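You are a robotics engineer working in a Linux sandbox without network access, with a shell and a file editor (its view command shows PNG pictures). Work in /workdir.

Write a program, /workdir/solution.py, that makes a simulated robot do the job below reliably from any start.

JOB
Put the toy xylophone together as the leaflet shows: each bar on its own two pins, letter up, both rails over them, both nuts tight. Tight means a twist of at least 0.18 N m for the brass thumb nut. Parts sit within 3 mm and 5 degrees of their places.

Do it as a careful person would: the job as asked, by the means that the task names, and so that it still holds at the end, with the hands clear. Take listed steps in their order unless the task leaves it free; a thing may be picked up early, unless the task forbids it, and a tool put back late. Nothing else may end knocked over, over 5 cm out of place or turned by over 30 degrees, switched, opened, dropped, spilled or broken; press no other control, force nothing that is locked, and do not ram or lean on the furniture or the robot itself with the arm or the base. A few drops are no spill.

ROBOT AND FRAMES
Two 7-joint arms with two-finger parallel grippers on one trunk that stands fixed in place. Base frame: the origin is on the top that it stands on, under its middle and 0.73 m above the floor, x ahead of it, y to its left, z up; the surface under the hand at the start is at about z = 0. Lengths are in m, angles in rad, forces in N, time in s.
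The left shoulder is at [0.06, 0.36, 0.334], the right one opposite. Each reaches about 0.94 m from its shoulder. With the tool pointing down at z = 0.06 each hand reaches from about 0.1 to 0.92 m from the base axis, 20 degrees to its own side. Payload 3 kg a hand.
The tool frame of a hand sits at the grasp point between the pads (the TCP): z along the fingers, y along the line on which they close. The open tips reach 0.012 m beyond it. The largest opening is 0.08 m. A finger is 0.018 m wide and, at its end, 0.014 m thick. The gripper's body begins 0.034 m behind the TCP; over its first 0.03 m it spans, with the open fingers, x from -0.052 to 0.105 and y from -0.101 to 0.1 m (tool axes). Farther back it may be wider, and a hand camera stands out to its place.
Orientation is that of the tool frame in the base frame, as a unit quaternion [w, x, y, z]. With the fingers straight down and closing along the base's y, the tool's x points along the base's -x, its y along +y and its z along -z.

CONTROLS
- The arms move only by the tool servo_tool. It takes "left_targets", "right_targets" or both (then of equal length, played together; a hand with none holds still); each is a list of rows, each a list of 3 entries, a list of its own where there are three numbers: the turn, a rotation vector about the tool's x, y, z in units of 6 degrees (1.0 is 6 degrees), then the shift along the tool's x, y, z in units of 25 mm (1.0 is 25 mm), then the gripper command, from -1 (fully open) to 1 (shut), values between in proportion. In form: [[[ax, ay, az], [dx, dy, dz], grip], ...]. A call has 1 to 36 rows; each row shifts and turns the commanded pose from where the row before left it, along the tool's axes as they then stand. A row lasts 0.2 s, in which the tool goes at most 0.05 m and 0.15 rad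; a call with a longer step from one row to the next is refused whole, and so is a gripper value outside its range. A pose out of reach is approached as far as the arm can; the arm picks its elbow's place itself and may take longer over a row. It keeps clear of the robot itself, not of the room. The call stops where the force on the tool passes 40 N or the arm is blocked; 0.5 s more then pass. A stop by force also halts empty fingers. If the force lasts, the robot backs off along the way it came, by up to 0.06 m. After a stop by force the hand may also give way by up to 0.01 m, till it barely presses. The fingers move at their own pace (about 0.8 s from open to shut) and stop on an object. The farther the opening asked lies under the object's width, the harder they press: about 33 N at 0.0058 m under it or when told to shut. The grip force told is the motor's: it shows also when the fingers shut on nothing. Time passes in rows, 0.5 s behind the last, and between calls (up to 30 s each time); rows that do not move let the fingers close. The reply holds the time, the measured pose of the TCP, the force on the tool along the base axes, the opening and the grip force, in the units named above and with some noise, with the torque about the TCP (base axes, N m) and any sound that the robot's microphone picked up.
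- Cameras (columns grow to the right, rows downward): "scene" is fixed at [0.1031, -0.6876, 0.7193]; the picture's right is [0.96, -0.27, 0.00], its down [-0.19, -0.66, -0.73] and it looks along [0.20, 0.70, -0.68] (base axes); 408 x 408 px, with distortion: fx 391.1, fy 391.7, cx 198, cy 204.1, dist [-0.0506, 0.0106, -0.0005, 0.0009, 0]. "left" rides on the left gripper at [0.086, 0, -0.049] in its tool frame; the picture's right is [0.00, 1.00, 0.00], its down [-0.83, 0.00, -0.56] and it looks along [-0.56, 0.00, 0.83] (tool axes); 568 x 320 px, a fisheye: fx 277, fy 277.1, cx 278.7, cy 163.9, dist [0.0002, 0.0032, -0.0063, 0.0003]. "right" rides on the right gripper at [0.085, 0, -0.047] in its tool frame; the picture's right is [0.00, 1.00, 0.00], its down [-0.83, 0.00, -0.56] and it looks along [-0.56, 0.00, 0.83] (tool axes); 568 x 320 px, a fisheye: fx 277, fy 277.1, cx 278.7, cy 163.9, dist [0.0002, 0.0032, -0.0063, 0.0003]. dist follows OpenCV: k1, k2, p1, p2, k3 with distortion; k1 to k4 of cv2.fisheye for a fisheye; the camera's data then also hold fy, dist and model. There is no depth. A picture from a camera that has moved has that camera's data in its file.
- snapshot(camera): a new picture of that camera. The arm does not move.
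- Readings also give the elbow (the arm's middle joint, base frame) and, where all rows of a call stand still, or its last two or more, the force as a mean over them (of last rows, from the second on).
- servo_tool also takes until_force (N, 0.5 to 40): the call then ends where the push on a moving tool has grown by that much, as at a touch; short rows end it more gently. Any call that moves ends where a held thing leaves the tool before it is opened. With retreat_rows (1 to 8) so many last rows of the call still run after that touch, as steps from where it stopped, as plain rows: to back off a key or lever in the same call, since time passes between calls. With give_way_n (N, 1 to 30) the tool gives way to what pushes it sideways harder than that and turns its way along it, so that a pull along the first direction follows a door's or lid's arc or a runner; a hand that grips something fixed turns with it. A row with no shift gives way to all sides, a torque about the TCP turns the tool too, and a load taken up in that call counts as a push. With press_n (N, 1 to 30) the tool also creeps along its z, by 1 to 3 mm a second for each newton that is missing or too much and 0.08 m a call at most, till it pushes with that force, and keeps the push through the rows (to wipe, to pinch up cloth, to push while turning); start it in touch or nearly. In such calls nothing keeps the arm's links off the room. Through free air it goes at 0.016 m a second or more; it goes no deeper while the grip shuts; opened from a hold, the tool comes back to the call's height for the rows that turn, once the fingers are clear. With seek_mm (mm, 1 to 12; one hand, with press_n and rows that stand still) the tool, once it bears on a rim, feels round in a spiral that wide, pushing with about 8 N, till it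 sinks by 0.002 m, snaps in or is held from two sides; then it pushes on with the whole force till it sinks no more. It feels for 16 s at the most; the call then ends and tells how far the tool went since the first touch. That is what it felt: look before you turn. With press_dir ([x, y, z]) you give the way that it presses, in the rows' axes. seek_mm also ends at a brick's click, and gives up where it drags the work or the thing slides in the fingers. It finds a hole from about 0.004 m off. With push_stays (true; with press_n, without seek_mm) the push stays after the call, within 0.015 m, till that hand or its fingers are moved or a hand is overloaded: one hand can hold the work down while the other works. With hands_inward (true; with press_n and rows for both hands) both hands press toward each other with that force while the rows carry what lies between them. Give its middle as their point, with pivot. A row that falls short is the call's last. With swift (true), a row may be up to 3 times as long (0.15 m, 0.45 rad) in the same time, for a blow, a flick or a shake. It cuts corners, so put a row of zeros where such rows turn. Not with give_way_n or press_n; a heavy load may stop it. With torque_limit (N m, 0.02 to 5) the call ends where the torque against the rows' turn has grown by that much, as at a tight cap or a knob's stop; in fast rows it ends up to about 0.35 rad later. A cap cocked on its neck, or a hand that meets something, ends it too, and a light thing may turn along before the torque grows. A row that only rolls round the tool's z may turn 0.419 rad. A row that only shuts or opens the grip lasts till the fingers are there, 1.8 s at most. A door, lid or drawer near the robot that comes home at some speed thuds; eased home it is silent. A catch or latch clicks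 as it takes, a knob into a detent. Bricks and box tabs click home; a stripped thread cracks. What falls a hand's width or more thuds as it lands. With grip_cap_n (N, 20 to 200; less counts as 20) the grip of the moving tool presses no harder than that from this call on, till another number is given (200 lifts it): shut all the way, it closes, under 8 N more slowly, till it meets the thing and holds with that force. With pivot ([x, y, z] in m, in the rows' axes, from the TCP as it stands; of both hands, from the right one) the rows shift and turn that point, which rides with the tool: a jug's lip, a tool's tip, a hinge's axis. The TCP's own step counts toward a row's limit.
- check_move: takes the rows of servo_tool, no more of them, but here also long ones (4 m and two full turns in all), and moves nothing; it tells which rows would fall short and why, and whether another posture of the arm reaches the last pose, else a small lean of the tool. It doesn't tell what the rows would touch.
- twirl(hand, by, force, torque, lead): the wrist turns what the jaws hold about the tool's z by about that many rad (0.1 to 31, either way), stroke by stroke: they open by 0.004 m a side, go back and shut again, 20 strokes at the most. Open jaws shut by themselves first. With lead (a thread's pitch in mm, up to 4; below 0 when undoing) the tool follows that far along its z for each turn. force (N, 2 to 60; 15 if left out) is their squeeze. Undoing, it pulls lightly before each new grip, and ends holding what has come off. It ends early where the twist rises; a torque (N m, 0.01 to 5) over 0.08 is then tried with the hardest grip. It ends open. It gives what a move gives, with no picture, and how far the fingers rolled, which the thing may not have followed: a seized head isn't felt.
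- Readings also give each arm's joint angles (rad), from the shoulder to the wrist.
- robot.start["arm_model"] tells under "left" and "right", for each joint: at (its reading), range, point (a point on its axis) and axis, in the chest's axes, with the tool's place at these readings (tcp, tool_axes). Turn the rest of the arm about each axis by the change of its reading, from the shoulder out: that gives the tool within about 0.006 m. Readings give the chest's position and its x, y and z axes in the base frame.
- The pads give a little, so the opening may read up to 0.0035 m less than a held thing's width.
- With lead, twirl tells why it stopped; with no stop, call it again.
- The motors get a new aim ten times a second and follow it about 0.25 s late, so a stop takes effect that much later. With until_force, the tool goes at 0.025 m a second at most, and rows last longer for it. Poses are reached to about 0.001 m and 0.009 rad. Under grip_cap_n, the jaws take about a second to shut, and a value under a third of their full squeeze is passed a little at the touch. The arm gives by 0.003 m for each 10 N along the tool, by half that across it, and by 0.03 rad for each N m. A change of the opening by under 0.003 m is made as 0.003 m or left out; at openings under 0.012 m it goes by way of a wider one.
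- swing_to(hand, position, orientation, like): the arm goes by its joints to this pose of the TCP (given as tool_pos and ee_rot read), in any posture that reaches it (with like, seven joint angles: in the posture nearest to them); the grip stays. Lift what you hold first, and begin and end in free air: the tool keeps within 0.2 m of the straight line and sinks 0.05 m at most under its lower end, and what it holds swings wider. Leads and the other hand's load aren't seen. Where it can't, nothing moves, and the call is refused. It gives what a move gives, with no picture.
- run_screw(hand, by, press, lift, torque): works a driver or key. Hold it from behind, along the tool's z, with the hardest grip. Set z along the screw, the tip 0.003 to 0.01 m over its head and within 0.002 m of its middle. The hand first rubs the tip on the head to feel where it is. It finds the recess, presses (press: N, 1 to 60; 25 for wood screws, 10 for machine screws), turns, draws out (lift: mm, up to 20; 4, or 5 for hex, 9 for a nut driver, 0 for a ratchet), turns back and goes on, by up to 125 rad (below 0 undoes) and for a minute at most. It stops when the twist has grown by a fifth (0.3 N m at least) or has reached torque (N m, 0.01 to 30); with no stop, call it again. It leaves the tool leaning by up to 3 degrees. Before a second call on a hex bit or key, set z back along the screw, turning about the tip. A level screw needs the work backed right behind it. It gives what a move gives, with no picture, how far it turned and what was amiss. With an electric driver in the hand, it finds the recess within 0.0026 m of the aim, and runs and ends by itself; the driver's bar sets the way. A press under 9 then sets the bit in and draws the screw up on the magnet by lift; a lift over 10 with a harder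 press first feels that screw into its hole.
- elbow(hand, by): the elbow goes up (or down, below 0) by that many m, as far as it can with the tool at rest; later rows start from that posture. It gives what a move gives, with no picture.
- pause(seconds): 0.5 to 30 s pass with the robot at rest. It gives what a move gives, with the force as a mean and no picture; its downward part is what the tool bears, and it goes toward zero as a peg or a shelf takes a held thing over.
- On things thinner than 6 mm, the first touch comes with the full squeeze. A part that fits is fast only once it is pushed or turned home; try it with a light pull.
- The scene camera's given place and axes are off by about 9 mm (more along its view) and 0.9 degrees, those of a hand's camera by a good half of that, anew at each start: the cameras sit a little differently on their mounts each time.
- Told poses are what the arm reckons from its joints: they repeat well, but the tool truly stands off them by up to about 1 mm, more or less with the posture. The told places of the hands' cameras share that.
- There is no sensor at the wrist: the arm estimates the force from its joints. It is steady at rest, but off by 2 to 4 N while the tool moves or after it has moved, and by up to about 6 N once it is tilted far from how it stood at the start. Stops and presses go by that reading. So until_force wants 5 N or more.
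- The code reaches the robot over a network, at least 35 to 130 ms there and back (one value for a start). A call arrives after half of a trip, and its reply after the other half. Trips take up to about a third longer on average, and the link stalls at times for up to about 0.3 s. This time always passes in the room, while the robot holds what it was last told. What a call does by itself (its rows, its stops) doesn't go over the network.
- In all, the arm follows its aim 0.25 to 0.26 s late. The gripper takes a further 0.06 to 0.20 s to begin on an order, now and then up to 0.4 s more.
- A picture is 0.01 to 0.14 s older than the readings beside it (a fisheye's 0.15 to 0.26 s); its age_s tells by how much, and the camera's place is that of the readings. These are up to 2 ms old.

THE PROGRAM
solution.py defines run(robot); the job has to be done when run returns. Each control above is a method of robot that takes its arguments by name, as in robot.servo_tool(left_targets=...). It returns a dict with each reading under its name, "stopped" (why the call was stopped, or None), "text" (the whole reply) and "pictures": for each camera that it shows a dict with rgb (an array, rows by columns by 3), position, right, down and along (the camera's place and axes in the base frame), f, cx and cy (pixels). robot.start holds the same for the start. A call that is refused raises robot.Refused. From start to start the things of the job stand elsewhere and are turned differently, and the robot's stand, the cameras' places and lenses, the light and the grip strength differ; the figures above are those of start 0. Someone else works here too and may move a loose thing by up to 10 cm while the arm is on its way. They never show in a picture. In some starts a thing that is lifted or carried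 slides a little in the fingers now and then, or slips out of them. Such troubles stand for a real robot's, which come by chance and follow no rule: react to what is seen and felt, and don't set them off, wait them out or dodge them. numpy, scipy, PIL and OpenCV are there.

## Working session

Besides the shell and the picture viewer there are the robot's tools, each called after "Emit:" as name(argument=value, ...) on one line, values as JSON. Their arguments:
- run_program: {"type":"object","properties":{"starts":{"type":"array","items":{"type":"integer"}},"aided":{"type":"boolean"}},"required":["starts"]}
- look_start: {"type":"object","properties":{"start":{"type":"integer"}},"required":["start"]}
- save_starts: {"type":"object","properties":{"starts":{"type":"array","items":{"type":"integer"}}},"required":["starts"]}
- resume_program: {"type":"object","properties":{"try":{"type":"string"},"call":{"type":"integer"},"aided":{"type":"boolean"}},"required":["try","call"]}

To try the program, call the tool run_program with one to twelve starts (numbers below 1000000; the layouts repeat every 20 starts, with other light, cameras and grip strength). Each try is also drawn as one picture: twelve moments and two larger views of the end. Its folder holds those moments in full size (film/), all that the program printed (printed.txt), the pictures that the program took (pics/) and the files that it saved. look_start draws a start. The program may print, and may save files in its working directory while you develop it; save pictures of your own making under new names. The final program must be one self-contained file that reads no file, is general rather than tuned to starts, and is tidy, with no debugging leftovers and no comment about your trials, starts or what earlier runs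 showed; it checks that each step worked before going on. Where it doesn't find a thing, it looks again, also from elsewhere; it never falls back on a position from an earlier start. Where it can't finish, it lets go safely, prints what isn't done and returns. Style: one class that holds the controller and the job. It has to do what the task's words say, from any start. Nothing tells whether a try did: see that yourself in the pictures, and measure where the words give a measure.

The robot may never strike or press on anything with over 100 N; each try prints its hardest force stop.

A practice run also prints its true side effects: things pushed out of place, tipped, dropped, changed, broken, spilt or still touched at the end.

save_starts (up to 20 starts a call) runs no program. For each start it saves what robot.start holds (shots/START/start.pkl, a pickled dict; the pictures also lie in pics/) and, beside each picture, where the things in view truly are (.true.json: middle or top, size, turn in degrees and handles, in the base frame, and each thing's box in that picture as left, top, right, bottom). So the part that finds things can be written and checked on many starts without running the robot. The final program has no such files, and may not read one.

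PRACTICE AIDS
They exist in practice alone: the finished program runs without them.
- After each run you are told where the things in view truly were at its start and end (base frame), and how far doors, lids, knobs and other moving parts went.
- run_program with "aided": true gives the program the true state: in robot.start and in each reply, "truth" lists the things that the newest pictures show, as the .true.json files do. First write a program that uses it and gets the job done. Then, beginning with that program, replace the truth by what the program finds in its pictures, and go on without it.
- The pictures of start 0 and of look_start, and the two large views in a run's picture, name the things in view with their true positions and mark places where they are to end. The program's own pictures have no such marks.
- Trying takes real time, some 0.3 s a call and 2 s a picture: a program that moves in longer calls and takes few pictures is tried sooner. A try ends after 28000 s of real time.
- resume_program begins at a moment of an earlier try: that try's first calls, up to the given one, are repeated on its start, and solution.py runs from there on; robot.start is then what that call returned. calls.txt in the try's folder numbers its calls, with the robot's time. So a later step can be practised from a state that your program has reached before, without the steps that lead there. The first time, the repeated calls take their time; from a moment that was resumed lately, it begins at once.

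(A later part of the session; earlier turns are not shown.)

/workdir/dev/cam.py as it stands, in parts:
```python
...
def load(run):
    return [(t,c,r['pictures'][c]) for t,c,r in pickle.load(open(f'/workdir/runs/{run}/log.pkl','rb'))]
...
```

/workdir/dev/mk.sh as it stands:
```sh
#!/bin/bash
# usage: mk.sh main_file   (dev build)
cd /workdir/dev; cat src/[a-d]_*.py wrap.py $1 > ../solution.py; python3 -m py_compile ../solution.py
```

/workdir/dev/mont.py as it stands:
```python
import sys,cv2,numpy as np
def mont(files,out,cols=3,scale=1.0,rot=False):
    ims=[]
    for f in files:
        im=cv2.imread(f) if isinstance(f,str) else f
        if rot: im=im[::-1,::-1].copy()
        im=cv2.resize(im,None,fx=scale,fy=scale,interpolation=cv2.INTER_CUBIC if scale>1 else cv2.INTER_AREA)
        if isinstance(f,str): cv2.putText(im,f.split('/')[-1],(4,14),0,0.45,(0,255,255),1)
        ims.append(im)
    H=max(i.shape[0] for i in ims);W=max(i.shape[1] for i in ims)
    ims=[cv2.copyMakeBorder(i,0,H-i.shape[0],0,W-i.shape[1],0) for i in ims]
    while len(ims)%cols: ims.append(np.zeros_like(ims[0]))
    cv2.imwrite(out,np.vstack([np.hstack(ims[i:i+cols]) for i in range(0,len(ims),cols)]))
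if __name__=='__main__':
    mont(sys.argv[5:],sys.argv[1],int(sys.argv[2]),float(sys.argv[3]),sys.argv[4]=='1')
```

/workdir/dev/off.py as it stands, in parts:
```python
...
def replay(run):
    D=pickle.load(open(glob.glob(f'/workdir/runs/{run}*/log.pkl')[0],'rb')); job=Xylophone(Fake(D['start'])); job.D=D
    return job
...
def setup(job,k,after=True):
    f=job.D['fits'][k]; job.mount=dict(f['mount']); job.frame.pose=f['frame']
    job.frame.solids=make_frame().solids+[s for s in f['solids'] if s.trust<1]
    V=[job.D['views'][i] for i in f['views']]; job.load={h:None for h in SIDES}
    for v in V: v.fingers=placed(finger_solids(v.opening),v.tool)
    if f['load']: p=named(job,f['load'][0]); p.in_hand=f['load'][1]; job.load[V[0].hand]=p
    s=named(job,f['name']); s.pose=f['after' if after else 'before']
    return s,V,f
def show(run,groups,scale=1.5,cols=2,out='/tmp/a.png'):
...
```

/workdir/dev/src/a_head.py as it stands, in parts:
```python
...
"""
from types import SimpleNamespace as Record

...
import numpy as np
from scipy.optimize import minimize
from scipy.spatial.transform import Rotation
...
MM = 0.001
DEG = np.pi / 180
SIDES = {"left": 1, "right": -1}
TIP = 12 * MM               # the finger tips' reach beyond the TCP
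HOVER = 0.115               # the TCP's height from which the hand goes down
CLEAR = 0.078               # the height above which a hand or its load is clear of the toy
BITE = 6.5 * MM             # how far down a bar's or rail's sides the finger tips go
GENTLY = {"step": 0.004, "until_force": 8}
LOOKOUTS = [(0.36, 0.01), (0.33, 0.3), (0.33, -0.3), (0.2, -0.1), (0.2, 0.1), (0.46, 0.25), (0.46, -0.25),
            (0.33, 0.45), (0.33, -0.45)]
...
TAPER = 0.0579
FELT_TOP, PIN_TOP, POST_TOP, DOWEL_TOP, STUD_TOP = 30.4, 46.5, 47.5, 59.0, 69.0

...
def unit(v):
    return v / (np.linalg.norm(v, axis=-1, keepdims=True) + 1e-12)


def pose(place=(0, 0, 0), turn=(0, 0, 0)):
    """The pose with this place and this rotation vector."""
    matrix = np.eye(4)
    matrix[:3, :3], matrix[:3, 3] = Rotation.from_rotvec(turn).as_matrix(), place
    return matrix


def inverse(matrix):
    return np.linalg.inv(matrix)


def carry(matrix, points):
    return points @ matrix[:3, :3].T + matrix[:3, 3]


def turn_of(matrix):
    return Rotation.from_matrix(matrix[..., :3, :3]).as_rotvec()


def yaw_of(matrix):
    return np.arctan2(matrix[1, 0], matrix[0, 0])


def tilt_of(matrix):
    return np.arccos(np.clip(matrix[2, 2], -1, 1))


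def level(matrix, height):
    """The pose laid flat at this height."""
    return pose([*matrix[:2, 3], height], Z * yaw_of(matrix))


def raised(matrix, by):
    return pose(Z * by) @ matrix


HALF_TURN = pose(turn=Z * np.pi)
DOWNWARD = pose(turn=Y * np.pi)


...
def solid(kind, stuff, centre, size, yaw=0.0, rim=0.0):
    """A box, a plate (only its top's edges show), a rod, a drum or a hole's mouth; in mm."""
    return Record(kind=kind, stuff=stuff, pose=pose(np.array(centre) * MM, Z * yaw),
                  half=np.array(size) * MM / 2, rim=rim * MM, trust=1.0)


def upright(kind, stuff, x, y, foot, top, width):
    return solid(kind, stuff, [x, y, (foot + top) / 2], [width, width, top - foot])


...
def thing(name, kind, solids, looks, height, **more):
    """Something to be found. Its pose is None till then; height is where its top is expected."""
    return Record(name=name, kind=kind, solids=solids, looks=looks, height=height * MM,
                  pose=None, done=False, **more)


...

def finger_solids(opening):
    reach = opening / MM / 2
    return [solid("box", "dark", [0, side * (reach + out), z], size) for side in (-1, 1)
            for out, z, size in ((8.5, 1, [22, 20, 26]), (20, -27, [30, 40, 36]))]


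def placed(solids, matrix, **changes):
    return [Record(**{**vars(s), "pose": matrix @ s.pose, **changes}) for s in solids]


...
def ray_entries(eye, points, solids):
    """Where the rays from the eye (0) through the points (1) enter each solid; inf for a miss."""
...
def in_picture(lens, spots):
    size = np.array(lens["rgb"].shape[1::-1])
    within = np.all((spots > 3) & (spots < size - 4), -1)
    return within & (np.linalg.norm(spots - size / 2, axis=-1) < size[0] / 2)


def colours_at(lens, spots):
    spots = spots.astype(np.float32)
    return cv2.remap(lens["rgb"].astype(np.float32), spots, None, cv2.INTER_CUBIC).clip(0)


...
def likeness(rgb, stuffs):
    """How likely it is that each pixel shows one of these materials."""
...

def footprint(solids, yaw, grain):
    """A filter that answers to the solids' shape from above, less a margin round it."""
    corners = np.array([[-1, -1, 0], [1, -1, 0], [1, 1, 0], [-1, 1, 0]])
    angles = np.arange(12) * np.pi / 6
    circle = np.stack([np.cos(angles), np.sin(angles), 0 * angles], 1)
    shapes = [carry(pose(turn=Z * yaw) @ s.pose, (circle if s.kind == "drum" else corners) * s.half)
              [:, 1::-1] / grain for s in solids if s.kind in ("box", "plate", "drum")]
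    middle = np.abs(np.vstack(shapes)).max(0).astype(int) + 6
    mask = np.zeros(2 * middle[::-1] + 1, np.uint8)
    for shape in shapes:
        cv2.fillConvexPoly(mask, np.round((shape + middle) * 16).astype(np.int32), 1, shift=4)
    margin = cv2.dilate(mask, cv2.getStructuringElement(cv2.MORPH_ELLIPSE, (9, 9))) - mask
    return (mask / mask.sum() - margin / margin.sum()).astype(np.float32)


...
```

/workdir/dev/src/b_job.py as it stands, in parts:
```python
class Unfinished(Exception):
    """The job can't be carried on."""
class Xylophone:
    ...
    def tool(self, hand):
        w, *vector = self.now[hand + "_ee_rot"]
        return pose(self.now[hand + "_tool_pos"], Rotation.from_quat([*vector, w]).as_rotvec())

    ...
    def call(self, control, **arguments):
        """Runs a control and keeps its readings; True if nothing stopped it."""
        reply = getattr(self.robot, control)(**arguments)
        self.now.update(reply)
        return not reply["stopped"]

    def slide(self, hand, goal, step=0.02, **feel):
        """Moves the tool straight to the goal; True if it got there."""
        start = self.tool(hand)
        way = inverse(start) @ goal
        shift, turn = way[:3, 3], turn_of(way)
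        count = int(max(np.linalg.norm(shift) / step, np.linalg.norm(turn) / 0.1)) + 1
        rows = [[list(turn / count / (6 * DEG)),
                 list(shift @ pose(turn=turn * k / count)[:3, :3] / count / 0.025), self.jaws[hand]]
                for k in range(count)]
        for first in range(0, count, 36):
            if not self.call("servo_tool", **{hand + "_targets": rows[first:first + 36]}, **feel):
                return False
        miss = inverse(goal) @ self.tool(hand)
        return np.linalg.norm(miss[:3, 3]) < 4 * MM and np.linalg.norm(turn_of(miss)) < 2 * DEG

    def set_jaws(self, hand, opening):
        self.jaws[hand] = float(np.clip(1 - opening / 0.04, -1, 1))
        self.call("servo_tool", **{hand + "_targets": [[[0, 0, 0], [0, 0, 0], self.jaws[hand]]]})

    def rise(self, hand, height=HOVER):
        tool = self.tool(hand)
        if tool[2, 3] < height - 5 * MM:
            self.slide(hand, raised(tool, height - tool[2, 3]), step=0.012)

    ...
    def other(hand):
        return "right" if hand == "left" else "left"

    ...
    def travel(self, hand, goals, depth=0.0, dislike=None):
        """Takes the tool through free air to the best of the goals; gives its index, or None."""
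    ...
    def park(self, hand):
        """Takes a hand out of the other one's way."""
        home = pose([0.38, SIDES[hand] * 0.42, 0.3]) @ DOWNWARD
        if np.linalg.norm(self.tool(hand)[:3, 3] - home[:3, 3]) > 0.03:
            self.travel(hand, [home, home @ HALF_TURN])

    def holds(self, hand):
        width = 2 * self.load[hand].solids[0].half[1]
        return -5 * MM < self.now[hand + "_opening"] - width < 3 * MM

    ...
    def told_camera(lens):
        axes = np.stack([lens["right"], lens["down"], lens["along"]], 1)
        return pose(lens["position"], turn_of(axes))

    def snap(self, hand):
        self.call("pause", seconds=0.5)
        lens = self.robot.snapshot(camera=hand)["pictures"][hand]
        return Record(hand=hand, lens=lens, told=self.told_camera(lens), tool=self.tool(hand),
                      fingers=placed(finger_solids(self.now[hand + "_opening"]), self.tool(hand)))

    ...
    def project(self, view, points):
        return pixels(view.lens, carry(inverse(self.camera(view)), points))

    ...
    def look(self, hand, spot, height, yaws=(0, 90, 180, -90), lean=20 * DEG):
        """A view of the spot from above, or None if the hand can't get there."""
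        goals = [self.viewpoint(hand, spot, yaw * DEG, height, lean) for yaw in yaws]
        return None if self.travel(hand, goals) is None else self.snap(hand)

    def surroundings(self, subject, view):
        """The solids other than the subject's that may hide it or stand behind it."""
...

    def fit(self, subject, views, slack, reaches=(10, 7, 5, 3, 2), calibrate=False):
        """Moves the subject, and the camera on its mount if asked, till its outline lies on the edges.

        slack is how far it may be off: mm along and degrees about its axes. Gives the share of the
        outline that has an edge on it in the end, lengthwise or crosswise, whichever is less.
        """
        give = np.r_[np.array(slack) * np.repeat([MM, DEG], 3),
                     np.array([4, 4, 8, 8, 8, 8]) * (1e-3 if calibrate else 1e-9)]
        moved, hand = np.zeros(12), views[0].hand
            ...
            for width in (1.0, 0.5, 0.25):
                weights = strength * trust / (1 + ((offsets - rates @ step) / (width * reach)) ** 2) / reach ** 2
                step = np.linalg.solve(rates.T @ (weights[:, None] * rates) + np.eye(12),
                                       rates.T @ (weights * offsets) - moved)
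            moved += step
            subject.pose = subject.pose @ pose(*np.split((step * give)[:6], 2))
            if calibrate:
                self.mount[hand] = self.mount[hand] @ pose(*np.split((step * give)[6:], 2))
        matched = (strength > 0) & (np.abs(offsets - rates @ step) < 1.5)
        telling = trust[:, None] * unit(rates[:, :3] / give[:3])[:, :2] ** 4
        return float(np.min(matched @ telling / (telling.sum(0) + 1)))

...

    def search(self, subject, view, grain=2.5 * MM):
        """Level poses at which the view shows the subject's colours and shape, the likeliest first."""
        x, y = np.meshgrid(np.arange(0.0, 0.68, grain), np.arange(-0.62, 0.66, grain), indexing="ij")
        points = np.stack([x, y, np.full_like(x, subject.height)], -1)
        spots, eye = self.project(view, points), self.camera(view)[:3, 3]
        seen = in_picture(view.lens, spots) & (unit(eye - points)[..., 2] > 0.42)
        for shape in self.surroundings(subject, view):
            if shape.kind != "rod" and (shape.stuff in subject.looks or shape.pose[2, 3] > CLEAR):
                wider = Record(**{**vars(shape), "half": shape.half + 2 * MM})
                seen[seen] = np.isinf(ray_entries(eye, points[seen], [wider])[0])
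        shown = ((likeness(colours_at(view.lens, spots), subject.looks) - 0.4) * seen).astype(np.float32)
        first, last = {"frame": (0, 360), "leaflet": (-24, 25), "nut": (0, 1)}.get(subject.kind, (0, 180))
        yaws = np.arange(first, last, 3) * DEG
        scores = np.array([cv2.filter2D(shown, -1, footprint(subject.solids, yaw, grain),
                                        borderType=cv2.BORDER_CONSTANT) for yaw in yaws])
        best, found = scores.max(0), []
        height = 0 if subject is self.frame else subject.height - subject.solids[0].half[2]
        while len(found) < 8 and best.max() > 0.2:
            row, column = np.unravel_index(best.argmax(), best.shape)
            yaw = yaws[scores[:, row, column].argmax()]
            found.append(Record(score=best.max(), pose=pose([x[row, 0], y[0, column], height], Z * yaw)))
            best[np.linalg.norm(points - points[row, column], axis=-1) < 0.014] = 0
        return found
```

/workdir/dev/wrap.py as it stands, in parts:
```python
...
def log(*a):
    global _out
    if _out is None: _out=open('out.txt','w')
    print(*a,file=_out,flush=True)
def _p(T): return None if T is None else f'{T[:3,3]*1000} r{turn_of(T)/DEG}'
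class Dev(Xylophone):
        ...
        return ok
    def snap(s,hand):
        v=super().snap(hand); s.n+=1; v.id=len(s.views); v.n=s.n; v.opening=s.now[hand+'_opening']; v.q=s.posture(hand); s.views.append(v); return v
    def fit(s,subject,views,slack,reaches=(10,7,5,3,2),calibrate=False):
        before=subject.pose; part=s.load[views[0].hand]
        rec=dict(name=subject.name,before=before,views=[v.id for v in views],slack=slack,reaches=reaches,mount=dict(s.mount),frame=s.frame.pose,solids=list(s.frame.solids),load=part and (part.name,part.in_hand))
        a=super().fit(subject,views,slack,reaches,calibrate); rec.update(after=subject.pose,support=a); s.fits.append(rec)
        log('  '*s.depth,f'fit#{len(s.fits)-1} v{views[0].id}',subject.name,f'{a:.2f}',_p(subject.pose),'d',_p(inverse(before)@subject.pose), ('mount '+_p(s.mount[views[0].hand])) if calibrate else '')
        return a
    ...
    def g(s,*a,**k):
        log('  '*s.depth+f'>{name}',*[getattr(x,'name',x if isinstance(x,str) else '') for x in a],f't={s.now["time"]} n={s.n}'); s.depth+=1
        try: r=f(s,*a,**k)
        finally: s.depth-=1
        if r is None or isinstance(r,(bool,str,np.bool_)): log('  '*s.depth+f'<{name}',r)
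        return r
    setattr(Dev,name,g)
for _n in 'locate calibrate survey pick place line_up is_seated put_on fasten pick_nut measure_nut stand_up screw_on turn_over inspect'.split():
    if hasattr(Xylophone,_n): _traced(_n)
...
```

View /tmp/a.png

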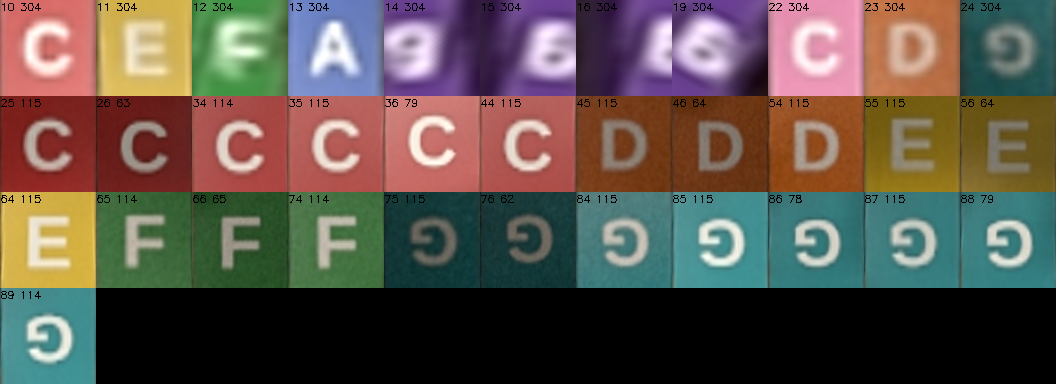

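```bash
cd /workdir/dev && python3 - <<'E'
import re
a=open('src/a_head.py').read()
a=a.replace('''def footprint(solids''','''def glyph(letter):
    """The letter as it is printed on a bar, at four pixels to the mm."""
    sheet = cv2.putText(np.zeros((120, 120), np.uint8), letter, (20, 95), cv2.FONT_HERSHEY_SIMPLEX, 3, 255, 12)
    left, top, width, height = cv2.boundingRect(sheet)
    sheet = cv2.resize(sheet[top:top + height, left:left + width], (44, 51), interpolation=cv2.INTER_AREA)
    return np.pad(sheet, 5).astype(np.float32)


def footprint(solids''')
open('src/a_head.py','w').write(a)
b=open('src/b_job.py').read()
b=b.replace("reaches=(10, 7, 5, 3, 2), calibrate","reaches, calibrate").replace("np.abs(offsets - rates @ step) < 1.5)","np.abs(offsets - rates @ step) < 2.2)")
open('src/b_job.py','w').write(b)
E
cat > t5.py <<'E'
from off import *
job=replay('008'); F=job.D['fits']; ims=[]
for k,f in enumerate(F):
    if 'bar' in f['name'] and f['support']>0.4 and k<90:
        s,V,f=setup(job,k,False); v=V[0]
        sup=job.fit(s,V,f['slack'],(*f['reaches'][:-1],3))
        x,y=np.mgrid[10:-10:-0.25,10:-10:-0.25]
        P=carry(s.pose,np.stack([x,y,0*x+4.5],-1)*MM)
        pale=np.log(colours_at(v.lens,job.project(v,P)).min(-1)+8); g=glyph(s.letter)
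        sc=[cv2.matchTemplate(pale,t.copy(),cv2.TM_CCOEFF_NORMED).max() for t in (g,g[::-1,::-1])]
        if not f['load']: print(k,s.name,round(f['support'],2),round(sup,2),np.round(sc,2),round(pale.std(),2),end=' | ')
        else: print(k,'L',round(f['support'],2),round(sup,2),end=' | ')
for ft in (30.4,31,31.5):
    FELT_TOP=ft; out=[]
    for k,f in enumerate(F):
        if f['name']=='frame' and 26<k<90:
            s,V,f=setup(job,k,False); sup=job.fit(s,V,f['slack'],(*f['reaches'][:-1],3)); out.append((sup,*s.pose[:3,3]*1000))
    print(ft,np.mean(out,0),np.std(out,0),np.min(out,0)[0])
E
python3 t5.py
```

```text
10 red bar 0.98 0.98 [0.82 0.6 ] 0.26 | 11 yellow bar 0.98 0.98 [0.75 0.42] 0.27 | 12 green bar 0.79 0.81 [0.63 0.39] 0.34 | 13 blue bar 0.98 0.98 [0.8  0.31] 0.27 | 14 purple bar 0.6 0.65 [0.51 0.43] 0.54 | 15 purple bar 0.52 0.61 [0.59 0.56] 0.45 | 16 purple bar 0.48 0.58 [-0.02  0.14] 0.52 | 19 purple bar 0.54 0.67 [0.5  0.48] 0.57 | 22 pink bar 0.98 0.98 [0.84 0.62] 0.16 | 23 orange bar 0.98 0.98 [0.79 0.68] 0.29 | 24 teal bar 0.98 0.98 [0.6 0.7] 0.44 | 25 red bar 0.6 0.86 [0.88 0.65] 0.52 | 26 red bar 0.94 0.96 [0.91 0.67] 0.49 | 27 L 0.95 0.95 | 29 L 0.95 0.95 | 31 L 0.95 0.95 | 34 red bar 0.47 0.79 [0.9  0.66] 0.34 | 35 red bar 0.95 0.95 [0.91 0.67] 0.29 | 36 red bar 0.9 0.89 [0.93 0.68] 0.25 | 37 L 0.95 0.95 | 39 L 0.95 0.95 | 41 L 0.95 0.95 | 44 red bar 0.95 0.95 [0.91 0.67] 0.3 | 45 orange bar 0.97 0.97 [0.88 0.71] 0.51 | 46 orange bar 0.94 0.89 [0.9 0.7] 0.54 | 47 L 0.95 0.96 | 49 L 0.96 0.96 | 51 L 0.96 0.96 | 54 orange bar 0.88 0.88 [0.88 0.71] 0.55 | 55 yellow bar 0.96 0.96 [0.83 0.47] 0.57 | 56 yellow bar 0.95 0.95 [0.85 0.47] 0.47 | 57 L 0.9 0.88 | 59 L 0.93 0.92 | 61 L 0.95 0.94 | 64 yellow bar 0.96 0.95 [0.85 0.47] 0.37 | 65 green bar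 0.88 0.93 [0.82 0.24] 0.33 | 66 green bar 0.95 0.96 [0.82 0.23] 0.38 | 67 L 0.96 0.95 | 69 L 0.96 0.95 | 71 L 0.93 0.95 | 74 green bar 0.93 0.88 [0.8  0.21] 0.3 | 75 teal bar 0.87 0.97 [0.66 0.81] 0.51 | 76 teal bar 0.96 0.96 [0.66 0.83] 0.46 | 77 L 0.91 0.93 | 79 L 0.94 0.92 | 81 L 0.93 0.92 | 84 teal bar 0.42 0.63 [0.65 0.82] 0.34 | 85 teal bar 0.95 0.95 [0.67 0.83] 0.4 | 86 teal bar 0.94 0.94 [0.65 0.84] 0.44 | 87 teal bar 0.95 0.95 [0.66 0.83] 0.4 | 88 teal bar 0.94 0.94 [0.67 0.84] 0.44 | 89 teal bar 0.95 0.95 [0.65 0.83] 0.4 | 30.4 [  0.88 282.25  27.54   0.3 ] [0.07 0.68 0.41 0.18] 0.6879808725136466
31 [  0.88 282.25  27.54   0.3 ] [0.07 0.68 0.41 0.18] 0.6879808725136466
31.5 [  0.88 282.25  27.54   0.3 ] [0.07 0.68 0.41 0.18] 0.6879808725136466
```

```bash
cd /workdir/dev && cat > t5.py <<'E'
import off
from off import *
job=replay('008'); F=job.D['fits']; ims=[]
for ft in (30.4,31,31.5):
    off.FELT_TOP=ft; out=[]
    for k,f in enumerate(F):
        if f['name']=='frame' and 26<k<90:
            s,V,f=setup(job,k,False); sup=job.fit(s,V,f['slack'],(*f['reaches'][:-1],3)); out.append((sup,*s.pose[:3,3]*1000))
    print(ft,np.mean(out,0),np.std(out,0),np.min(out,0)[0])
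show('008',[84,34],scale=2,cols=1)
E
python3 t5.py
```

```text
30.4 [  0.88 282.25  27.54   0.3 ] [0.07 0.68 0.41 0.18] 0.6879808725136466
31 [  0.88 282.25  27.6    0.01] [0.07 0.66 0.41 0.13] 0.7041280070216518
31.5 [  0.88 282.25  27.66  -0.24] [0.07 0.65 0.41 0.13] 0.6971512733223678
```

View /tmp/a.png

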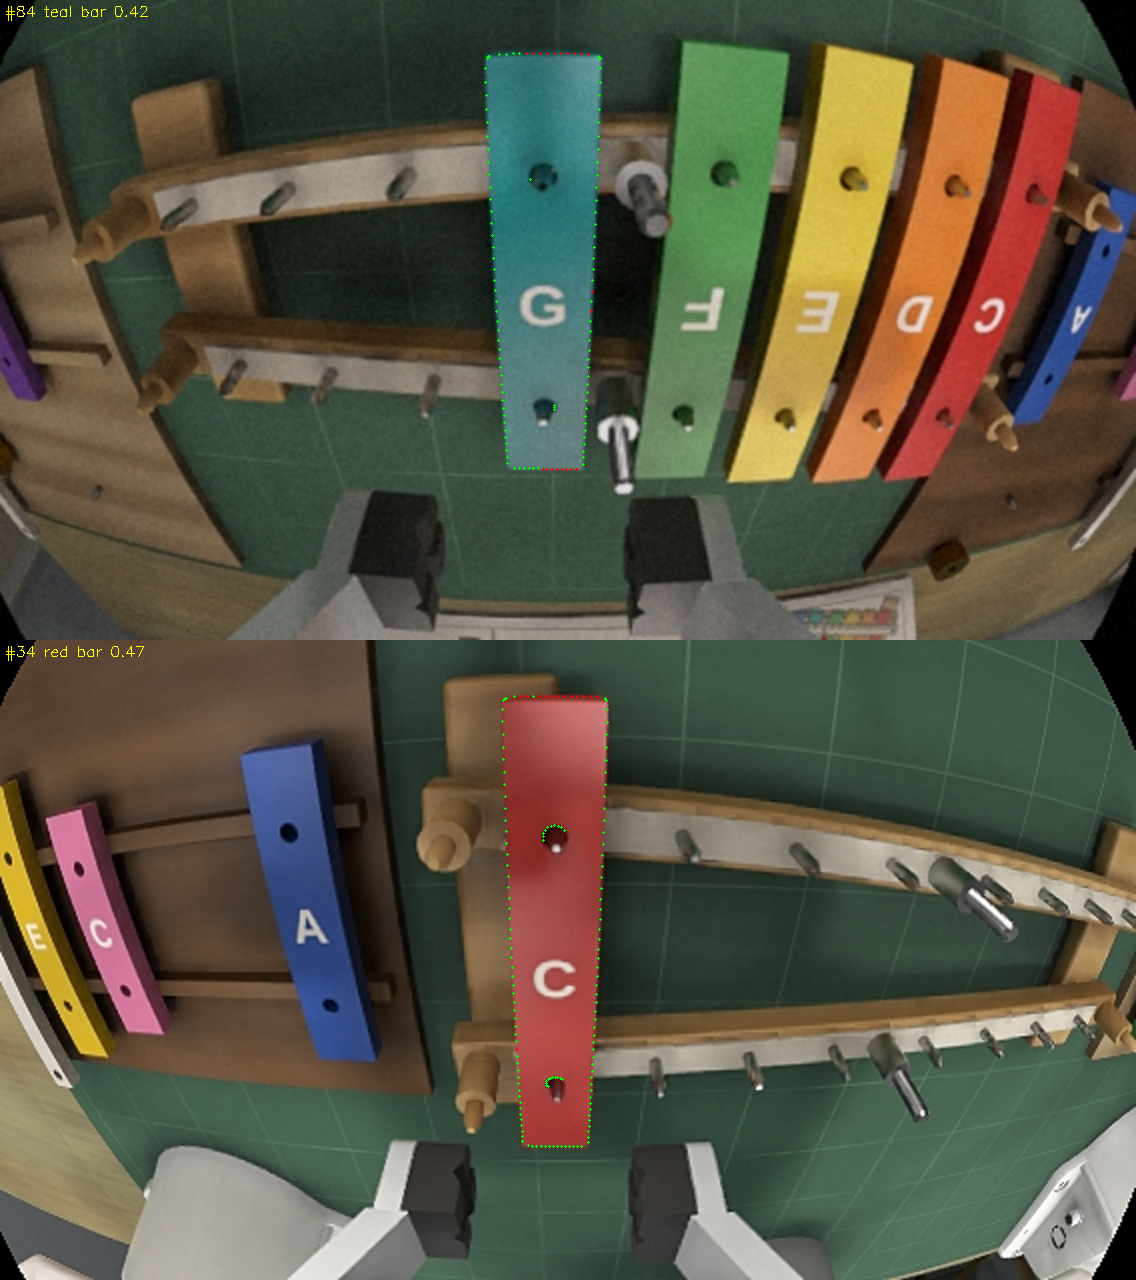

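```bash
cd /workdir/dev && cp -r src src_v1 && python3 - <<'E'
a=open('src/a_head.py').read()
a=a.replace("= 30.4, 46.5","= 31.0, 46.5")
a=a.replace("from scipy.optimize import minimize","from scipy import ndimage\nfrom scipy.optimize import minimize")
a=a.replace('''HALF_TURN = pose(turn=Z * np.pi)
DOWNWARD = pose(turn=Y * np.pi)
''','''def angle_of(matrix):
    return np.linalg.norm(turn_of(matrix))


def grid(xs, ys, zs):
    return np.stack(np.meshgrid(xs, ys, zs, indexing="ij"), -1)


AS_IT_IS = np.eye(4)
HALF_TURN = pose(turn=Z * np.pi)
DOWNWARD = pose(turn=Y * np.pi)
''')
a=a.replace('''def placed(solids''','''def hand_points(opening):
    """Points on the finger tips' ends and on the underside of the gripper's body, in the tool's axes."""
    across = opening / 2 + np.linspace(0, 14 * MM, 6)
    tips = grid(np.linspace(-9, 9, 7) * MM, np.r_[-across, across], TIP)
    body = grid(np.linspace(-0.052, 0.03, 12), np.linspace(-0.1, 0.1, 28), -0.034)
    camera = grid(np.linspace(0.036, 0.105, 10), np.linspace(-0.03, 0.03, 9), -0.034)
    return tips.reshape(-1, 3), np.vstack([body.reshape(-1, 3), camera.reshape(-1, 3)])


def lowest_point(solids):
    """The height of the lowest point of some boxes and drums."""
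    drops = [s.half[0] * np.hypot(*s.pose[2, :2]) + s.half[2] * abs(s.pose[2, 2]) if s.kind == "drum"
             else np.abs(s.pose[2, :3]) @ s.half for s in solids]
    return min(s.pose[2, 3] - drop for s, drop in zip(solids, drops))


def placed(solids''')
open('src/a_head.py','w').write(a)

b=open('src/b_job.py').read()
b=b.replace('''        width = 2 * self.load[hand].solids[0].half[1]
        return -5 * MM < self.now[hand + "_opening"] - width < 3 * MM''','''        return -5 * MM < self.now[hand + "_opening"] - self.load[hand].width < 3 * MM''')
b=b.replace("matched = (strength > 0) & (np.abs(offsets - rates @ step) < 2.2)","matched = (strength > 0) / (1 + ((offsets - rates @ step) / 2.5) ** 2)")
b=b.replace("np.linalg.norm(turn_of(miss)) < 2 * DEG","angle_of(miss) < 2 * DEG")
i=b.index("    def search(")
b=b[:i]+'''    def shows(self, subject, view, points):
        """How much the view looks like the subject at each point, from -0.4 up; 0 where it can't tell."""
        spots, eye = self.project(view, points), self.camera(view)[:3, 3]
        seen = in_picture(view.lens, spots)
        for shape in self.surroundings(subject, view):
            if shape.kind != "rod" and (shape.stuff in subject.looks or shape.pose[2, 3] > CLEAR):
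                wider = Record(**{**vars(shape), "half": shape.half + 2 * MM})
                seen[seen] = np.isinf(ray_entries(eye, points[seen], [wider])[0])
        columns, rows = np.moveaxis(np.round(spots).astype(int) * seen[..., None], -1, 0)
        return (likeness(view.lens["rgb"].astype(float), subject.looks)[rows, columns] - 0.4) * seen

    def map_of(self, subject, view):
        """Points all over the table at the subject's height, and how much they look like it."""
        points = grid(np.arange(0.0, 0.68, GRAIN), np.arange(-0.62, 0.66, GRAIN), subject.height)[:, :, 0]
        steep = unit(self.camera(view)[:3, 3] - points)[..., 2] > 0.42
        return points, (self.shows(subject, view, points) * steep).astype(np.float32)

    def search(self, subject, view, within=0.26):
        """Level poses near the view's aim where it shows the subject's colours and shape, best first."""
        points, shown = self.map_of(subject, view)
        first, last = {"frame": (0, 360), "leaflet": (-24, 25), "nut": (0, 1)}.get(subject.kind, (0, 180))
        yaws = np.arange(first, last, 3) * DEG
        scores = np.array([cv2.filter2D(shown, -1, footprint(subject.solids, yaw),
                                        borderType=cv2.BORDER_CONSTANT) for yaw in yaws])
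        best, found = scores.max(0) * (np.linalg.norm(points - view.aim, axis=-1) < within), []
        drop = subject.height if subject is self.frame else subject.solids[0].half[2]
        while len(found) < 8 and best.max() > 0.15:
            at = np.unravel_index(best.argmax(), best.shape)
            yaw = yaws[scores[:, at[0], at[1]].argmax()]
            found.append(Record(score=best[at], pose=pose(points[at] - Z * drop, Z * yaw)))
            best[np.linalg.norm(points - points[at], axis=-1) < 0.014] = 0
        return found

    def hull(self, part, views):
        """The points near the part's last place that all the views show in its colours."""
        reach = np.arange(-1, 1, 0.02) * (part.solids[0].half[0] + 0.035)
        points = grid(part.pose[0, 3] + reach, part.pose[1, 3] + reach, np.arange(0, CLEAR, 2 * MM))
        inside, votes = np.ones(points.shape[:3], bool), np.zeros(points.shape[:3])
        for view in views:
            shown = self.shows(part, view, points[inside])
            votes[inside] += shown > 0
            inside[inside] = shown >= 0
        inside &= votes >= 2
        lumps, _ = ndimage.label(ndimage.binary_dilation(inside, iterations=1 if part.kind == "nut" else 3))
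        return points[inside & (lumps == np.bincount(lumps[inside], minlength=1).argmax())]

    def read_letter(self, bar, views):
        """Turns the bar's pose the way that its letter stands; with none to be seen, that is underneath."""
        face, sign = grid(*[np.arange(10, -10, -0.25) * MM] * 2, 4.5 * MM)[:, :, 0], glyph(bar.letter)
        ways = [bar.pose @ over @ turn for over in (AS_IT_IS, DOWNWARD) for turn in (AS_IT_IS, HALF_TURN)]
        best, bar.pose = 0.55, max(ways, key=tilt_of)
        for way, view in product(ways, views):
            if unit(carry(inverse(way), self.camera(view)[:3, 3]))[2] > 0.3:
                paleness = np.log(colours_at(view.lens, self.project(view, carry(way, face))).min(-1) + 8)
                score = cv2.matchTemplate(paleness, sign, cv2.TM_CCOEFF_NORMED).max()
                if score > best:
                    best, bar.pose = score, way

'''
b=b.replace('''    def snap(self, hand):
        self.call("pause", seconds=0.5)
        lens = self.robot.snapshot(camera=hand)["pictures"][hand]
        return Record(hand=hand, lens=lens, told=self.told_camera(lens), tool=self.tool(hand),
''','''    def snap(self, hand, aim=None):
        self.call("pause", seconds=0.5)
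        lens = self.robot.snapshot(camera=hand)["pictures"][hand]
        return Record(hand=hand, lens=lens, told=self.told_camera(lens), tool=self.tool(hand), aim=aim,
''')
b=b.replace("is None else self.snap(hand)","is None else self.snap(hand, spot)")
open('src/b_job.py','w').write(b)
a=open('src/a_head.py').read()
a=a.replace("from types import","from itertools import product\nfrom types import")
a=a.replace("def footprint(solids, yaw, grain):","def footprint(solids, yaw):").replace("/ grain for s","/ GRAIN for s")
a=a.replace('GENTLY =','GRAIN = 2.5 * MM            # the cells of the maps in which things are searched for\nGENTLY =')
a=a.replace('''def finger_solids''','''def make_clearing(width):
    """A bare patch of the mat."""
    return thing("clearing", "clearing", [upright("drum", "mat", 0, 0, 0, 0, width)], {"mat"}, 0)


def finger_solids''') if False else a
open('src/a_head.py','w').write(a)
E
cat > src/c_job.py <<'E'
    # ------------------------------------------------------------ finding

    def spot(self, subject, view):
        """Searches the view for the subject and takes its rough pose from there; gives the support."""
        best = Record(support=0.0, pose=subject.pose)
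        for guess in self.search(subject, view):
            subject.pose = guess.pose
            if subject.kind == "nut":
                support = 2 * guess.score
            else:
                support = self.fit(subject, [view], (8, 8, 10, 1, 1, 3), (8, 6, 4, 3, 2))
            if support > best.support:
                best = Record(support=support, pose=subject.pose)
            if support > 0.75:
                break
        subject.pose = best.pose
        return best.support

    def hand_for(self, place):
        """The hand that is to go there, with the other one out of its way."""
        busy = [hand for hand in SIDES if self.load[hand]]
        hand = busy[0] if busy else "left" if place[1] > 0 else "right"
        self.park(self.other(hand))
        return hand

    def measure(self, part):
        """Finds from three sides how a part lies, in whatever attitude; False if it isn't about there."""
        spot, views = np.array([*part.pose[:2, 3], 0.025]), []
        hand, height = self.hand_for(spot), 0.14 + 0.7 * part.solids[0].half[0]
        for yaw in (90, 0, -90, 180):
            view = len(views) < 3 and self.look(hand, spot, height, (yaw - 25, yaw + 25), lean=0)
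            views += [view] if view else []
        cloud = self.hull(part, views)
        if len(cloud) < 50:
            return False
        middle, best = cloud.mean(0), Record(support=0.0, pose=part.pose)
        if part.kind == "nut":
            slants = [(0, 0), (180, 0), *product((41, 90), range(0, 360, 45))]
            guesses = [pose(middle, Z * yaw * DEG) @ pose(turn=Y * tilt * DEG) @ pose(-2.5 * MM * Z)
                       for tilt, yaw in slants]
        else:
            axis = np.linalg.svd(cloud - middle, full_matrices=False)[2][0]
            middle += axis * np.percentile((cloud - middle) @ axis, (1, 99)).mean()
            along = pose(middle, Z * np.arctan2(axis[1], axis[0])) @ pose(turn=-Y * np.arcsin(axis[2]))
            guesses = [along @ pose(turn=X * roll * DEG) for roll in (0, 30, -30, 60, -60, 90)]
        for guess in guesses:
            part.pose = guess
            support = self.fit(part, views, (4, 4, 4, 10, 10, 3), (8, 5, 3, 3, 2))
            if support > best.support:
                best = Record(support=support, pose=part.pose)
        part.pose = best.pose
        if part.kind == "bar":
            self.read_letter(part, views)
        return best.support > 0.5

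    def locate(self, subject):
        """Looks for the subject where it was last seen and then all over the table."""
        spots = [np.array([x, y, 0.02]) for x, y in LOOKOUTS]
        if subject.pose is not None:
            last = np.array([*subject.pose[:2, 3], 0.02])
            spots = [last] + sorted(spots, key=lambda spot: np.linalg.norm(spot - last))
        for yaws, spot in product(((0, 180), (90, -90)), spots):
            view = self.look(self.hand_for(spot), spot, 0.32, yaws)
            support = self.spot(subject, view) if view else 0
            if support > 0.55 if subject is self.frame else support > 0.2 and self.measure(subject):
                return view
        raise Unfinished(f"the {subject.name} is nowhere to be seen")

    def calibrate(self, hand):
        """Finds how the hand's camera sits on its mount, from views of the frame from all round."""
        self.park(self.other(hand))
        for _ in range(3):
            views, frame = [], level(self.frame.pose, 0)
            for yaw, along, lean in ((0, 0.05, 25), (90, -0.05, 8), (180, 0.05, 8), (-90, -0.05, 25)):
                spot = carry(frame, np.array([along, 0, 0.03]))
                views.append(self.look(hand, spot, 0.19, (yaw - 15, yaw + 15), lean * DEG))
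            views, self.frame.pose, self.mount[hand] = [view for view in views if view], frame, np.eye(4)
            if len(views) > 2 and self.fit(self.frame, views, (8, 8, 0.1, 0.03, 0.03, 3),
                                           (18, 15, 12, 10, 7, 5, 4, 3, 3), calibrate=True) > 0.6:
                return
            self.mount[hand] = np.eye(4)
            self.locate(self.frame)
        raise Unfinished(f"the {hand} camera's pictures don't agree with the frame")

    def survey(self, parts):
        """Looks over both sides of the table for the parts; those of one name go one to a side."""
        for side in (1, -1):
            spot = np.array([0.35, side * 0.3, 0.02])
            view, names = self.look(self.hand_for(spot), spot, 0.36, (0, 180)), set()
            for part in parts:
                if view and part.pose is None and part.name not in names:
                    if self.spot(part, view) > 0.6:
                        names.add(part.name)
                    else:
                        part.pose = None

    def find_leaflet(self, view):
        guesses = [guess for guess in self.search(self.leaflet, view) if guess.pose[0, 3] > 0.4]
        if guesses:
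            self.leaflet.pose = guesses[0].pose

    def follow_frame(self, view):
        """Measures the frame in the view; False if it isn't about where it was."""
        before = self.frame.pose = level(self.frame.pose, 0)
        if self.fit(self.frame, [view], (3, 3, 1, 0.3, 0.3, 1), (12, 8, 5, 3, 3)) > 0.5:
            return True
        self.frame.pose = before
        return False

    def follow(self, part, view, slack=(5, 5, 3, 2, 2, 3)):
        """Measures a part in the view; False if it isn't about where it was."""
        before = part.pose
        if self.fit(part, [view], slack, (16, 12, 8, 5, 3, 3)) > 0.5:
            return True
        part.pose = before
        return False

    def follow_load(self, hand, view):
        """Measures how the hand holds its load."""
        part = self.load[hand]
        part.pose = view.tool @ part.in_hand
        if not self.follow(part, view, (5, 1.5, 2, 1, 4, 1)):
            return False
        part.in_hand = inverse(view.tool) @ part.pose
        return True

    # ------------------------------------------------------------ taking and setting down

    def obstruction(self, tool, opening, part):
        """How many points of the hand would meet the table or the toy on the way down to this pose."""
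        tips, body = (carry(tool, points) for points in hand_points(opening))
        solids = [s for other in (self.frame, *self.bars, *self.rails, *self.nuts)
                  if other is not part and other.pose is not None and not other.done
                  for s in placed(other.solids, other.pose) if s.kind != "mouth"]
        blocked = ray_entries(tool[:3, 3] + 20 * Z, np.vstack([tips, body - 4 * MM * Z]), solids).min(0) < 1
        return blocked.sum() + np.sum(tips[:, 2] < 1 * MM) + np.sum(body[:, 2] < 12 * MM)

    def grips(self, part):
        """Ways to take the part as it lies, best first: the tool's pose in its axes and its width there."""
        up, half, ways = part.pose[2, :3], part.solids[0].half, []
        if part.kind == "nut":
            tilt = tilt_of(part.pose)
            upright_ = tilt < 15 * DEG
            sides = np.arange(0, 180, 45) * DEG if upright_ else [np.arctan2(up[1], up[0])]
            for side, lean in product(sides, [tilt] if upright_ else np.arange(0, 41, 5) * DEG):
                back = pose(3 * MM * Z, Z * side) @ pose(turn=Y * (tilt - lean))
                ways.append((back @ pose(Z * (TIP - 4.5 * MM)), half[1], 0 if upright_ else tilt - lean))
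        else:
            quarters = int(np.round(np.arctan2(-up[1], up[2]) / (np.pi / 2)))
            across, high = half[[2, 1]] if quarters % 2 else half[[1, 2]]
            usual = 22 * MM if part.kind == "rail" else 0
            for along in np.array([0, 0.15, -0.15, 0.3, -0.3, 0.5, -0.5, 0.75, -0.75]) * half[0]:
                top = pose(turn=X * quarters * np.pi / 2) @ pose([usual + along, 0, high + TIP - BITE])
                ways.append((top, across, abs(along) / 0.02))
        grips = [Record(pose=top @ DOWNWARD @ turn, width=2 * across, dislike=dislike)
                 for top, across, dislike in ways for turn in (AS_IT_IS, HALF_TURN)]
        for grip in grips:
            grip.dislike += 0.5 * self.obstruction(part.pose @ grip.pose, grip.width + 12 * MM, part)
        return sorted(grips, key=lambda grip: grip.dislike)

    def pick(self, part):
        """Takes a part from above by its sides; gives the hand that holds it, or None."""
        hand, grips = self.hand_for(part.pose[:3, 3]), self.grips(part)
        self.set_jaws(hand, grips[0].width + 14 * MM)
        for count in (8 if part.kind == "nut" else 2, len(grips)):
            depth = HOVER - (part.pose @ grips[0].pose)[2, 3]
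            index = self.travel(hand, [raised(part.pose @ grip.pose, depth) for grip in grips[:count]], depth,
                                [grip.dislike for grip in grips])
            if index is not None:
                break
        else:
            raise Unfinished(f"the {part.name} is out of reach")
        for gap in (0.035, 0.0):
            view = self.snap(hand)
            if not self.follow(part, view):
                self.locate(part)
                return None
            if tilt_of(part.pose) < (8 if part.kind == "nut" else 4) * DEG:
                part.pose = pose(part.pose[:3, 3], Z * yaw_of(part.pose))
            goal = part.pose @ grips[index].pose
            self.slide(hand, raised(goal, gap), **({"step": 0.012} if gap else GENTLY))
            if np.linalg.norm(self.tool(hand)[:3, 3] - raised(goal, gap)[:3, 3]) > 3 * MM:
                self.rise(hand)
                return None
        if part.kind == "bar" and abs(part.pose[2, 2]) > 0.7:
            self.read_letter(part, [view])
        self.load[hand], part.in_hand, part.width = part, inverse(goal) @ part.pose, grips[index].width
        self.set_jaws(hand, 0)
        if self.holds(hand):
            self.rise(hand)
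        if self.holds(hand):
            return hand
        self.let_go(hand)
        return None

    def let_go(self, hand):
        part, self.load[hand] = self.load[hand], None
        part.pose = self.tool(hand) @ part.in_hand
        self.set_jaws(hand, part.width + 7 * MM)
        self.rise(hand)

    def clearings(self, hand, part):
        """Poses on bare patches of the mat that have room for the part and the fingers, best first."""
        room = [solid("box", "mat", [0, 0, 0], [2 * part.solids[0].half[0] / MM + 24, 70, 0])]
        found = []
        for view in self.overviews:
            points, shown = self.map_of(thing("mat", "mat", room, {"mat"}, 0), view)
            for yaw in np.arange(0, 180, 45) * DEG:
                shape = footprint(room, yaw).clip(0)
                bare = cv2.filter2D(shown, -1, shape, borderType=cv2.BORDER_CONSTANT)
                found += [Record(bare=b, pose=pose(p, Z * yaw))
                          for b, p in zip(bare[::8, ::8].ravel(), points[::8, ::8].reshape(-1, 3)) if b > 0.4]
        return found

    # ------------------------------------------------------------ bars and rails

    def line_up(self, hand, part):
        """Brings the load just over its pins; gives the tool's pose that would seat it, or None."""
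        turns = {"bar": (0,), "rail": (0, 180), "nut": range(0, 360, 60)}[part.kind]
        seats = [part.seat @ pose(turn=Z * turn * DEG) for turn in turns]
        goals = [level(self.frame.pose, 0) @ seat @ inverse(part.in_hand) for seat in seats]
        depth = HOVER - goals[0][2, 3]
        index = self.travel(hand, [raised(goal, depth) for goal in goals], depth)
        if index is None:
            return None
        for gap in (15, 6, 2.5):
            view = self.snap(hand)
            if not self.holds(hand) or not self.follow_load(hand, view):
                return None
            if not self.follow_frame(view):
                self.locate(self.frame)
                return None
            goal = self.frame.pose @ seats[index] @ inverse(part.in_hand)
            if not self.slide(hand, raised(goal, (part.entry + gap) * MM), step=0.008):
                return None
        return goal

    def place(self, hand, part):
        """Threads a bar or rail on its pins and lets go of it there."""
        for _ in range(6):
            goal = self.line_up(hand, part)
            if not self.holds(hand):
                break
            if goal is not None:
                short = BITE + 1.5 * MM if part.kind == "bar" else 1 * MM
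                self.slide(hand, raised(goal, short), step=0.002, until_force=7)
                if self.tool(hand)[2, 3] - goal[2, 3] < short + 3 * MM:
                    break
            self.rise(hand)
        else:
            raise Unfinished(f"the {part.name} won't go on its pins")
        self.let_go(hand)

    def is_seated(self, part):
        """Whether the part was last seen in its place on the frame."""
        off = inverse(self.frame.pose @ part.seat) @ part.pose
        askew = tilt_of(off) if part.kind == "nut" else min(angle_of(off), angle_of(off @ HALF_TURN))
        return np.abs(off[:3, 3]).max() < 2.5 * MM and askew < 4 * DEG

    def check_seat(self, hand, part):
        """Looks where the part has ended up after the hand has let go of it."""
        view = self.snap(hand)
        if not self.follow_frame(view):
            self.locate(self.frame)
        last, part.pose = part.pose, self.frame.pose @ part.seat
        if not (self.follow(part, view) and self.is_seated(part)):
            part.pose = last
            if not self.measure(part):
                self.locate(part)

    def put_on(self, part):
        if part.pose is None:
            self.locate(part)
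        for _ in range(10):
            hand = self.pick(part)
            if hand:
                self.place(hand, part)
                self.check_seat(hand, part)
            if self.is_seated(part):
                lying = level(inverse(self.frame.pose) @ part.pose, part.seat[2, 3])
                self.frame.solids += placed(part.solids[:1], lying, trust=0.25)
                self.frame.looks |= part.looks
                part.done = True
                return
        raise Unfinished(f"the {part.name} won't stay on its pins")

    def set_up(self):
        view = self.locate(self.frame)
        self.find_leaflet(view)
        for hand in SIDES:
            self.calibrate(hand)

E
python3 - <<'E'
w=open('/workdir/dev/wrap.py').read()
w=w.replace("def snap(s,hand):\n        v=super().snap(hand)","def snap(s,hand,aim=None):\n        v=super().snap(hand,aim)")
w=w.replace("reaches=(10,7,5,3,2),calibrate","reaches,calibrate")
w=w.replace("place line_up is_seated put_on fasten pick_nut measure_nut stand_up screw_on turn_over inspect","place line_up check_seat put_on measure set_down screw_on turn_over inspect")
w=w.replace("        log('  '*s.depth,f'fit#","        if len(views)==1 or calibrate or a>0.55: log('  '*s.depth,f'fit#")
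open('/workdir/dev/wrap.py','w').write(w)
E
cat > m1.py <<'E'
def main(job):
    job.set_up(); log('leaflet',_p(job.leaflet.pose))
    job.survey(job.nuts)
    for n in job.nuts:
        if n.pose is None: job.locate(n)
        else: job.measure(n)
        log('NUT',_p(n.pose),tilt_of(n.pose)/DEG); print('nut',n.pose[:3,3]*1000,round(tilt_of(n.pose)/DEG))
    for parts in (job.bars, job.rails):
        job.survey(parts)
        for part in parts:
            job.put_on(part)
E
./mk.sh m1.py; cat > t6.py <<'E'
from off import *
job=replay('008'); F=job.D['fits']; V=job.D['views']
for v in V: v.fingers=placed(finger_solids(v.opening),v.tool); v.aim=np.array([0.35,0.3*np.sign(v.tool[1,3]) if abs(v.tool[1,3])>0.15 else 0,0.02])
job.mount=job.D['mount']
t=time.time(); print(job.spot(job.frame,V[0]),job.frame.pose[:3,3],time.time()-t); job.find_leaflet(V[0]); print(job.leaflet.pose)
for i in (9,10):
  for p in job.bars+job.rails[:1]+job.nuts[:1]:
    p.pose=None; t=time.time(); s=job.spot(p,V[i]); print(i,p.name,round(s,2),None if p.pose is None else p.pose[:3,3]*1000,round(time.time()-t,1))
p=job.bars[1]; t=time.time(); G=job.grips(p); print(time.time()-t,[(g.pose[:3,3]*1000,g.dislike) for g in G[:4]])
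p=job.nuts[0]
for T in (p.pose,pose([0.5,-0.25,0.011],X*0.75),pose([0.5,-0.25,0.013],Y*1.57)):
    p.pose=T; G=job.grips(p); print([((T@g.pose)[:3,3]*1000,(T@g.pose)[:3,2],(T@g.pose)[2,:2],round(g.dislike,2)) for g in G[:3]])
c=job.hull(job.bars[4],[V[41],V[42]]); print(len(c),c.mean(0))
job.read_letter(job.bars[4],[V[41]]); print(job.bars[4].pose)
E
python3 t6.py
```

```text
0.760387452291247 [ 0.28  0.03 -0.  ] 1.0468575954437256
[[1.   0.   0.   0.52]
 [0.   1.   0.   0.06]
 [0.   0.   1.   0.  ]
 [0.   0.   0.   1.  ]]
9 red bar 0.97 [292.43 275.12  18.46] 0.5
9 orange bar 0.25 [124.5  303.56  20.33] 0.6
9 yellow bar 0.95 [292.6  375.95  19.9 ] 0.5
9 green bar 0.09 [524.32 434.37  17.33] 0.6
9 teal bar 0.07 [472.1  468.59  20.8 ] 0.7
9 blue bar 0.93 [292.5  224.18  16.85] 0.5
9 purple bar 0.1 [512.61 431.53  17.85] 0.7
9 pink bar 0.97 [292.37 325.67  18.85] 0.6
9 keeper rail 0.96 [350.04 425.39  19.77] 0.5
9 thumb nut 1.62 [477.5 252.5  12. ] 0.2
10 red bar 0.02 [ 466.16 -522.11   14.31] 0.6
10 orange bar 0.97 [ 291.91 -305.25   18.74] 0.5
10 yellow bar 0.06 [ 469.47 -527.86   20.37] 0.6
10 green bar 0.89 [ 292.22 -204.81   20.1 ] 0.5
10 teal bar 0.96 [ 291.75 -356.19   17.07] 0.5
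10 blue bar 0.15 [ 502.96 -483.71   16.64] 0.7
10 purple bar 0.96 [ 292.25 -254.55   16.48] 0.5
10 pink bar 0.15 [ 499.5  -484.4    18.95] 0.7
10 keeper rail 0.95 [ 349.29 -405.18   19.9 ] 0.5
10 thumb nut 1.62 [ 410.  -362.5   12. ] 0.2
0.08206915855407715 [(array([ 0.,  0., 10.]), np.float64(0.0)), (array([ 0.,  0., 10.]), np.float64(0.0)), (array([10.8,  0. , 10. ]), np.float64(0.54)), (array([10.8,  0. , 10. ]), np.float64(0.54))]
[(array([ 410. , -362.5,   22.5]), array([ 0.,  0., -1.]), array([-0.,  0.]), np.float64(0.0)), (array([ 410. , -362.5,   22.5]), array([ 0.,  0., -1.]), array([0., 0.]), np.float64(0.0)), (array([ 410. , -362.5,   22.5]), array([ 0.,  0., -1.]), array([-0.,  0.]), np.float64(0.0))]
[(array([ 500.  , -256.35,   19.34]), array([-0.  ,  0.57, -0.82]), array([ 0.57, -0.  ]), np.float64(0.14)), (array([ 500.  , -255.79,   19.69]), array([-0.  ,  0.5 , -0.87]), array([ 0.5, -0. ]), np.float64(0.23)), (array([ 500.  , -255.21,   19.99]), array([-0.  ,  0.42, -0.91]), array([ 0.42, -0.  ]), np.float64(0.31))]
[(array([ 507.3 , -250.  ,   19.15]), array([-0.57, -0.  , -0.82]), array([ 0.57, -0.  ]), np.float64(0.96)), (array([ 506.75, -250.  ,   19.5 ]), array([-0.5 , -0.  , -0.87]), array([ 0.5, -0. ]), np.float64(1.05)), (array([ 506.17, -250.  ,   19.8 ]), array([-0.42, -0.  , -0.91]), array([ 0.42, -0.  ]), np.float64(1.13))]
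18871 [ 0.3  -0.35  0.02]
[[ 1.   -0.   -0.    0.29]
 [ 0.    1.    0.   -0.36]
 [ 0.   -0.    1.    0.02]
 [ 0.    0.    0.    1.  ]]
```

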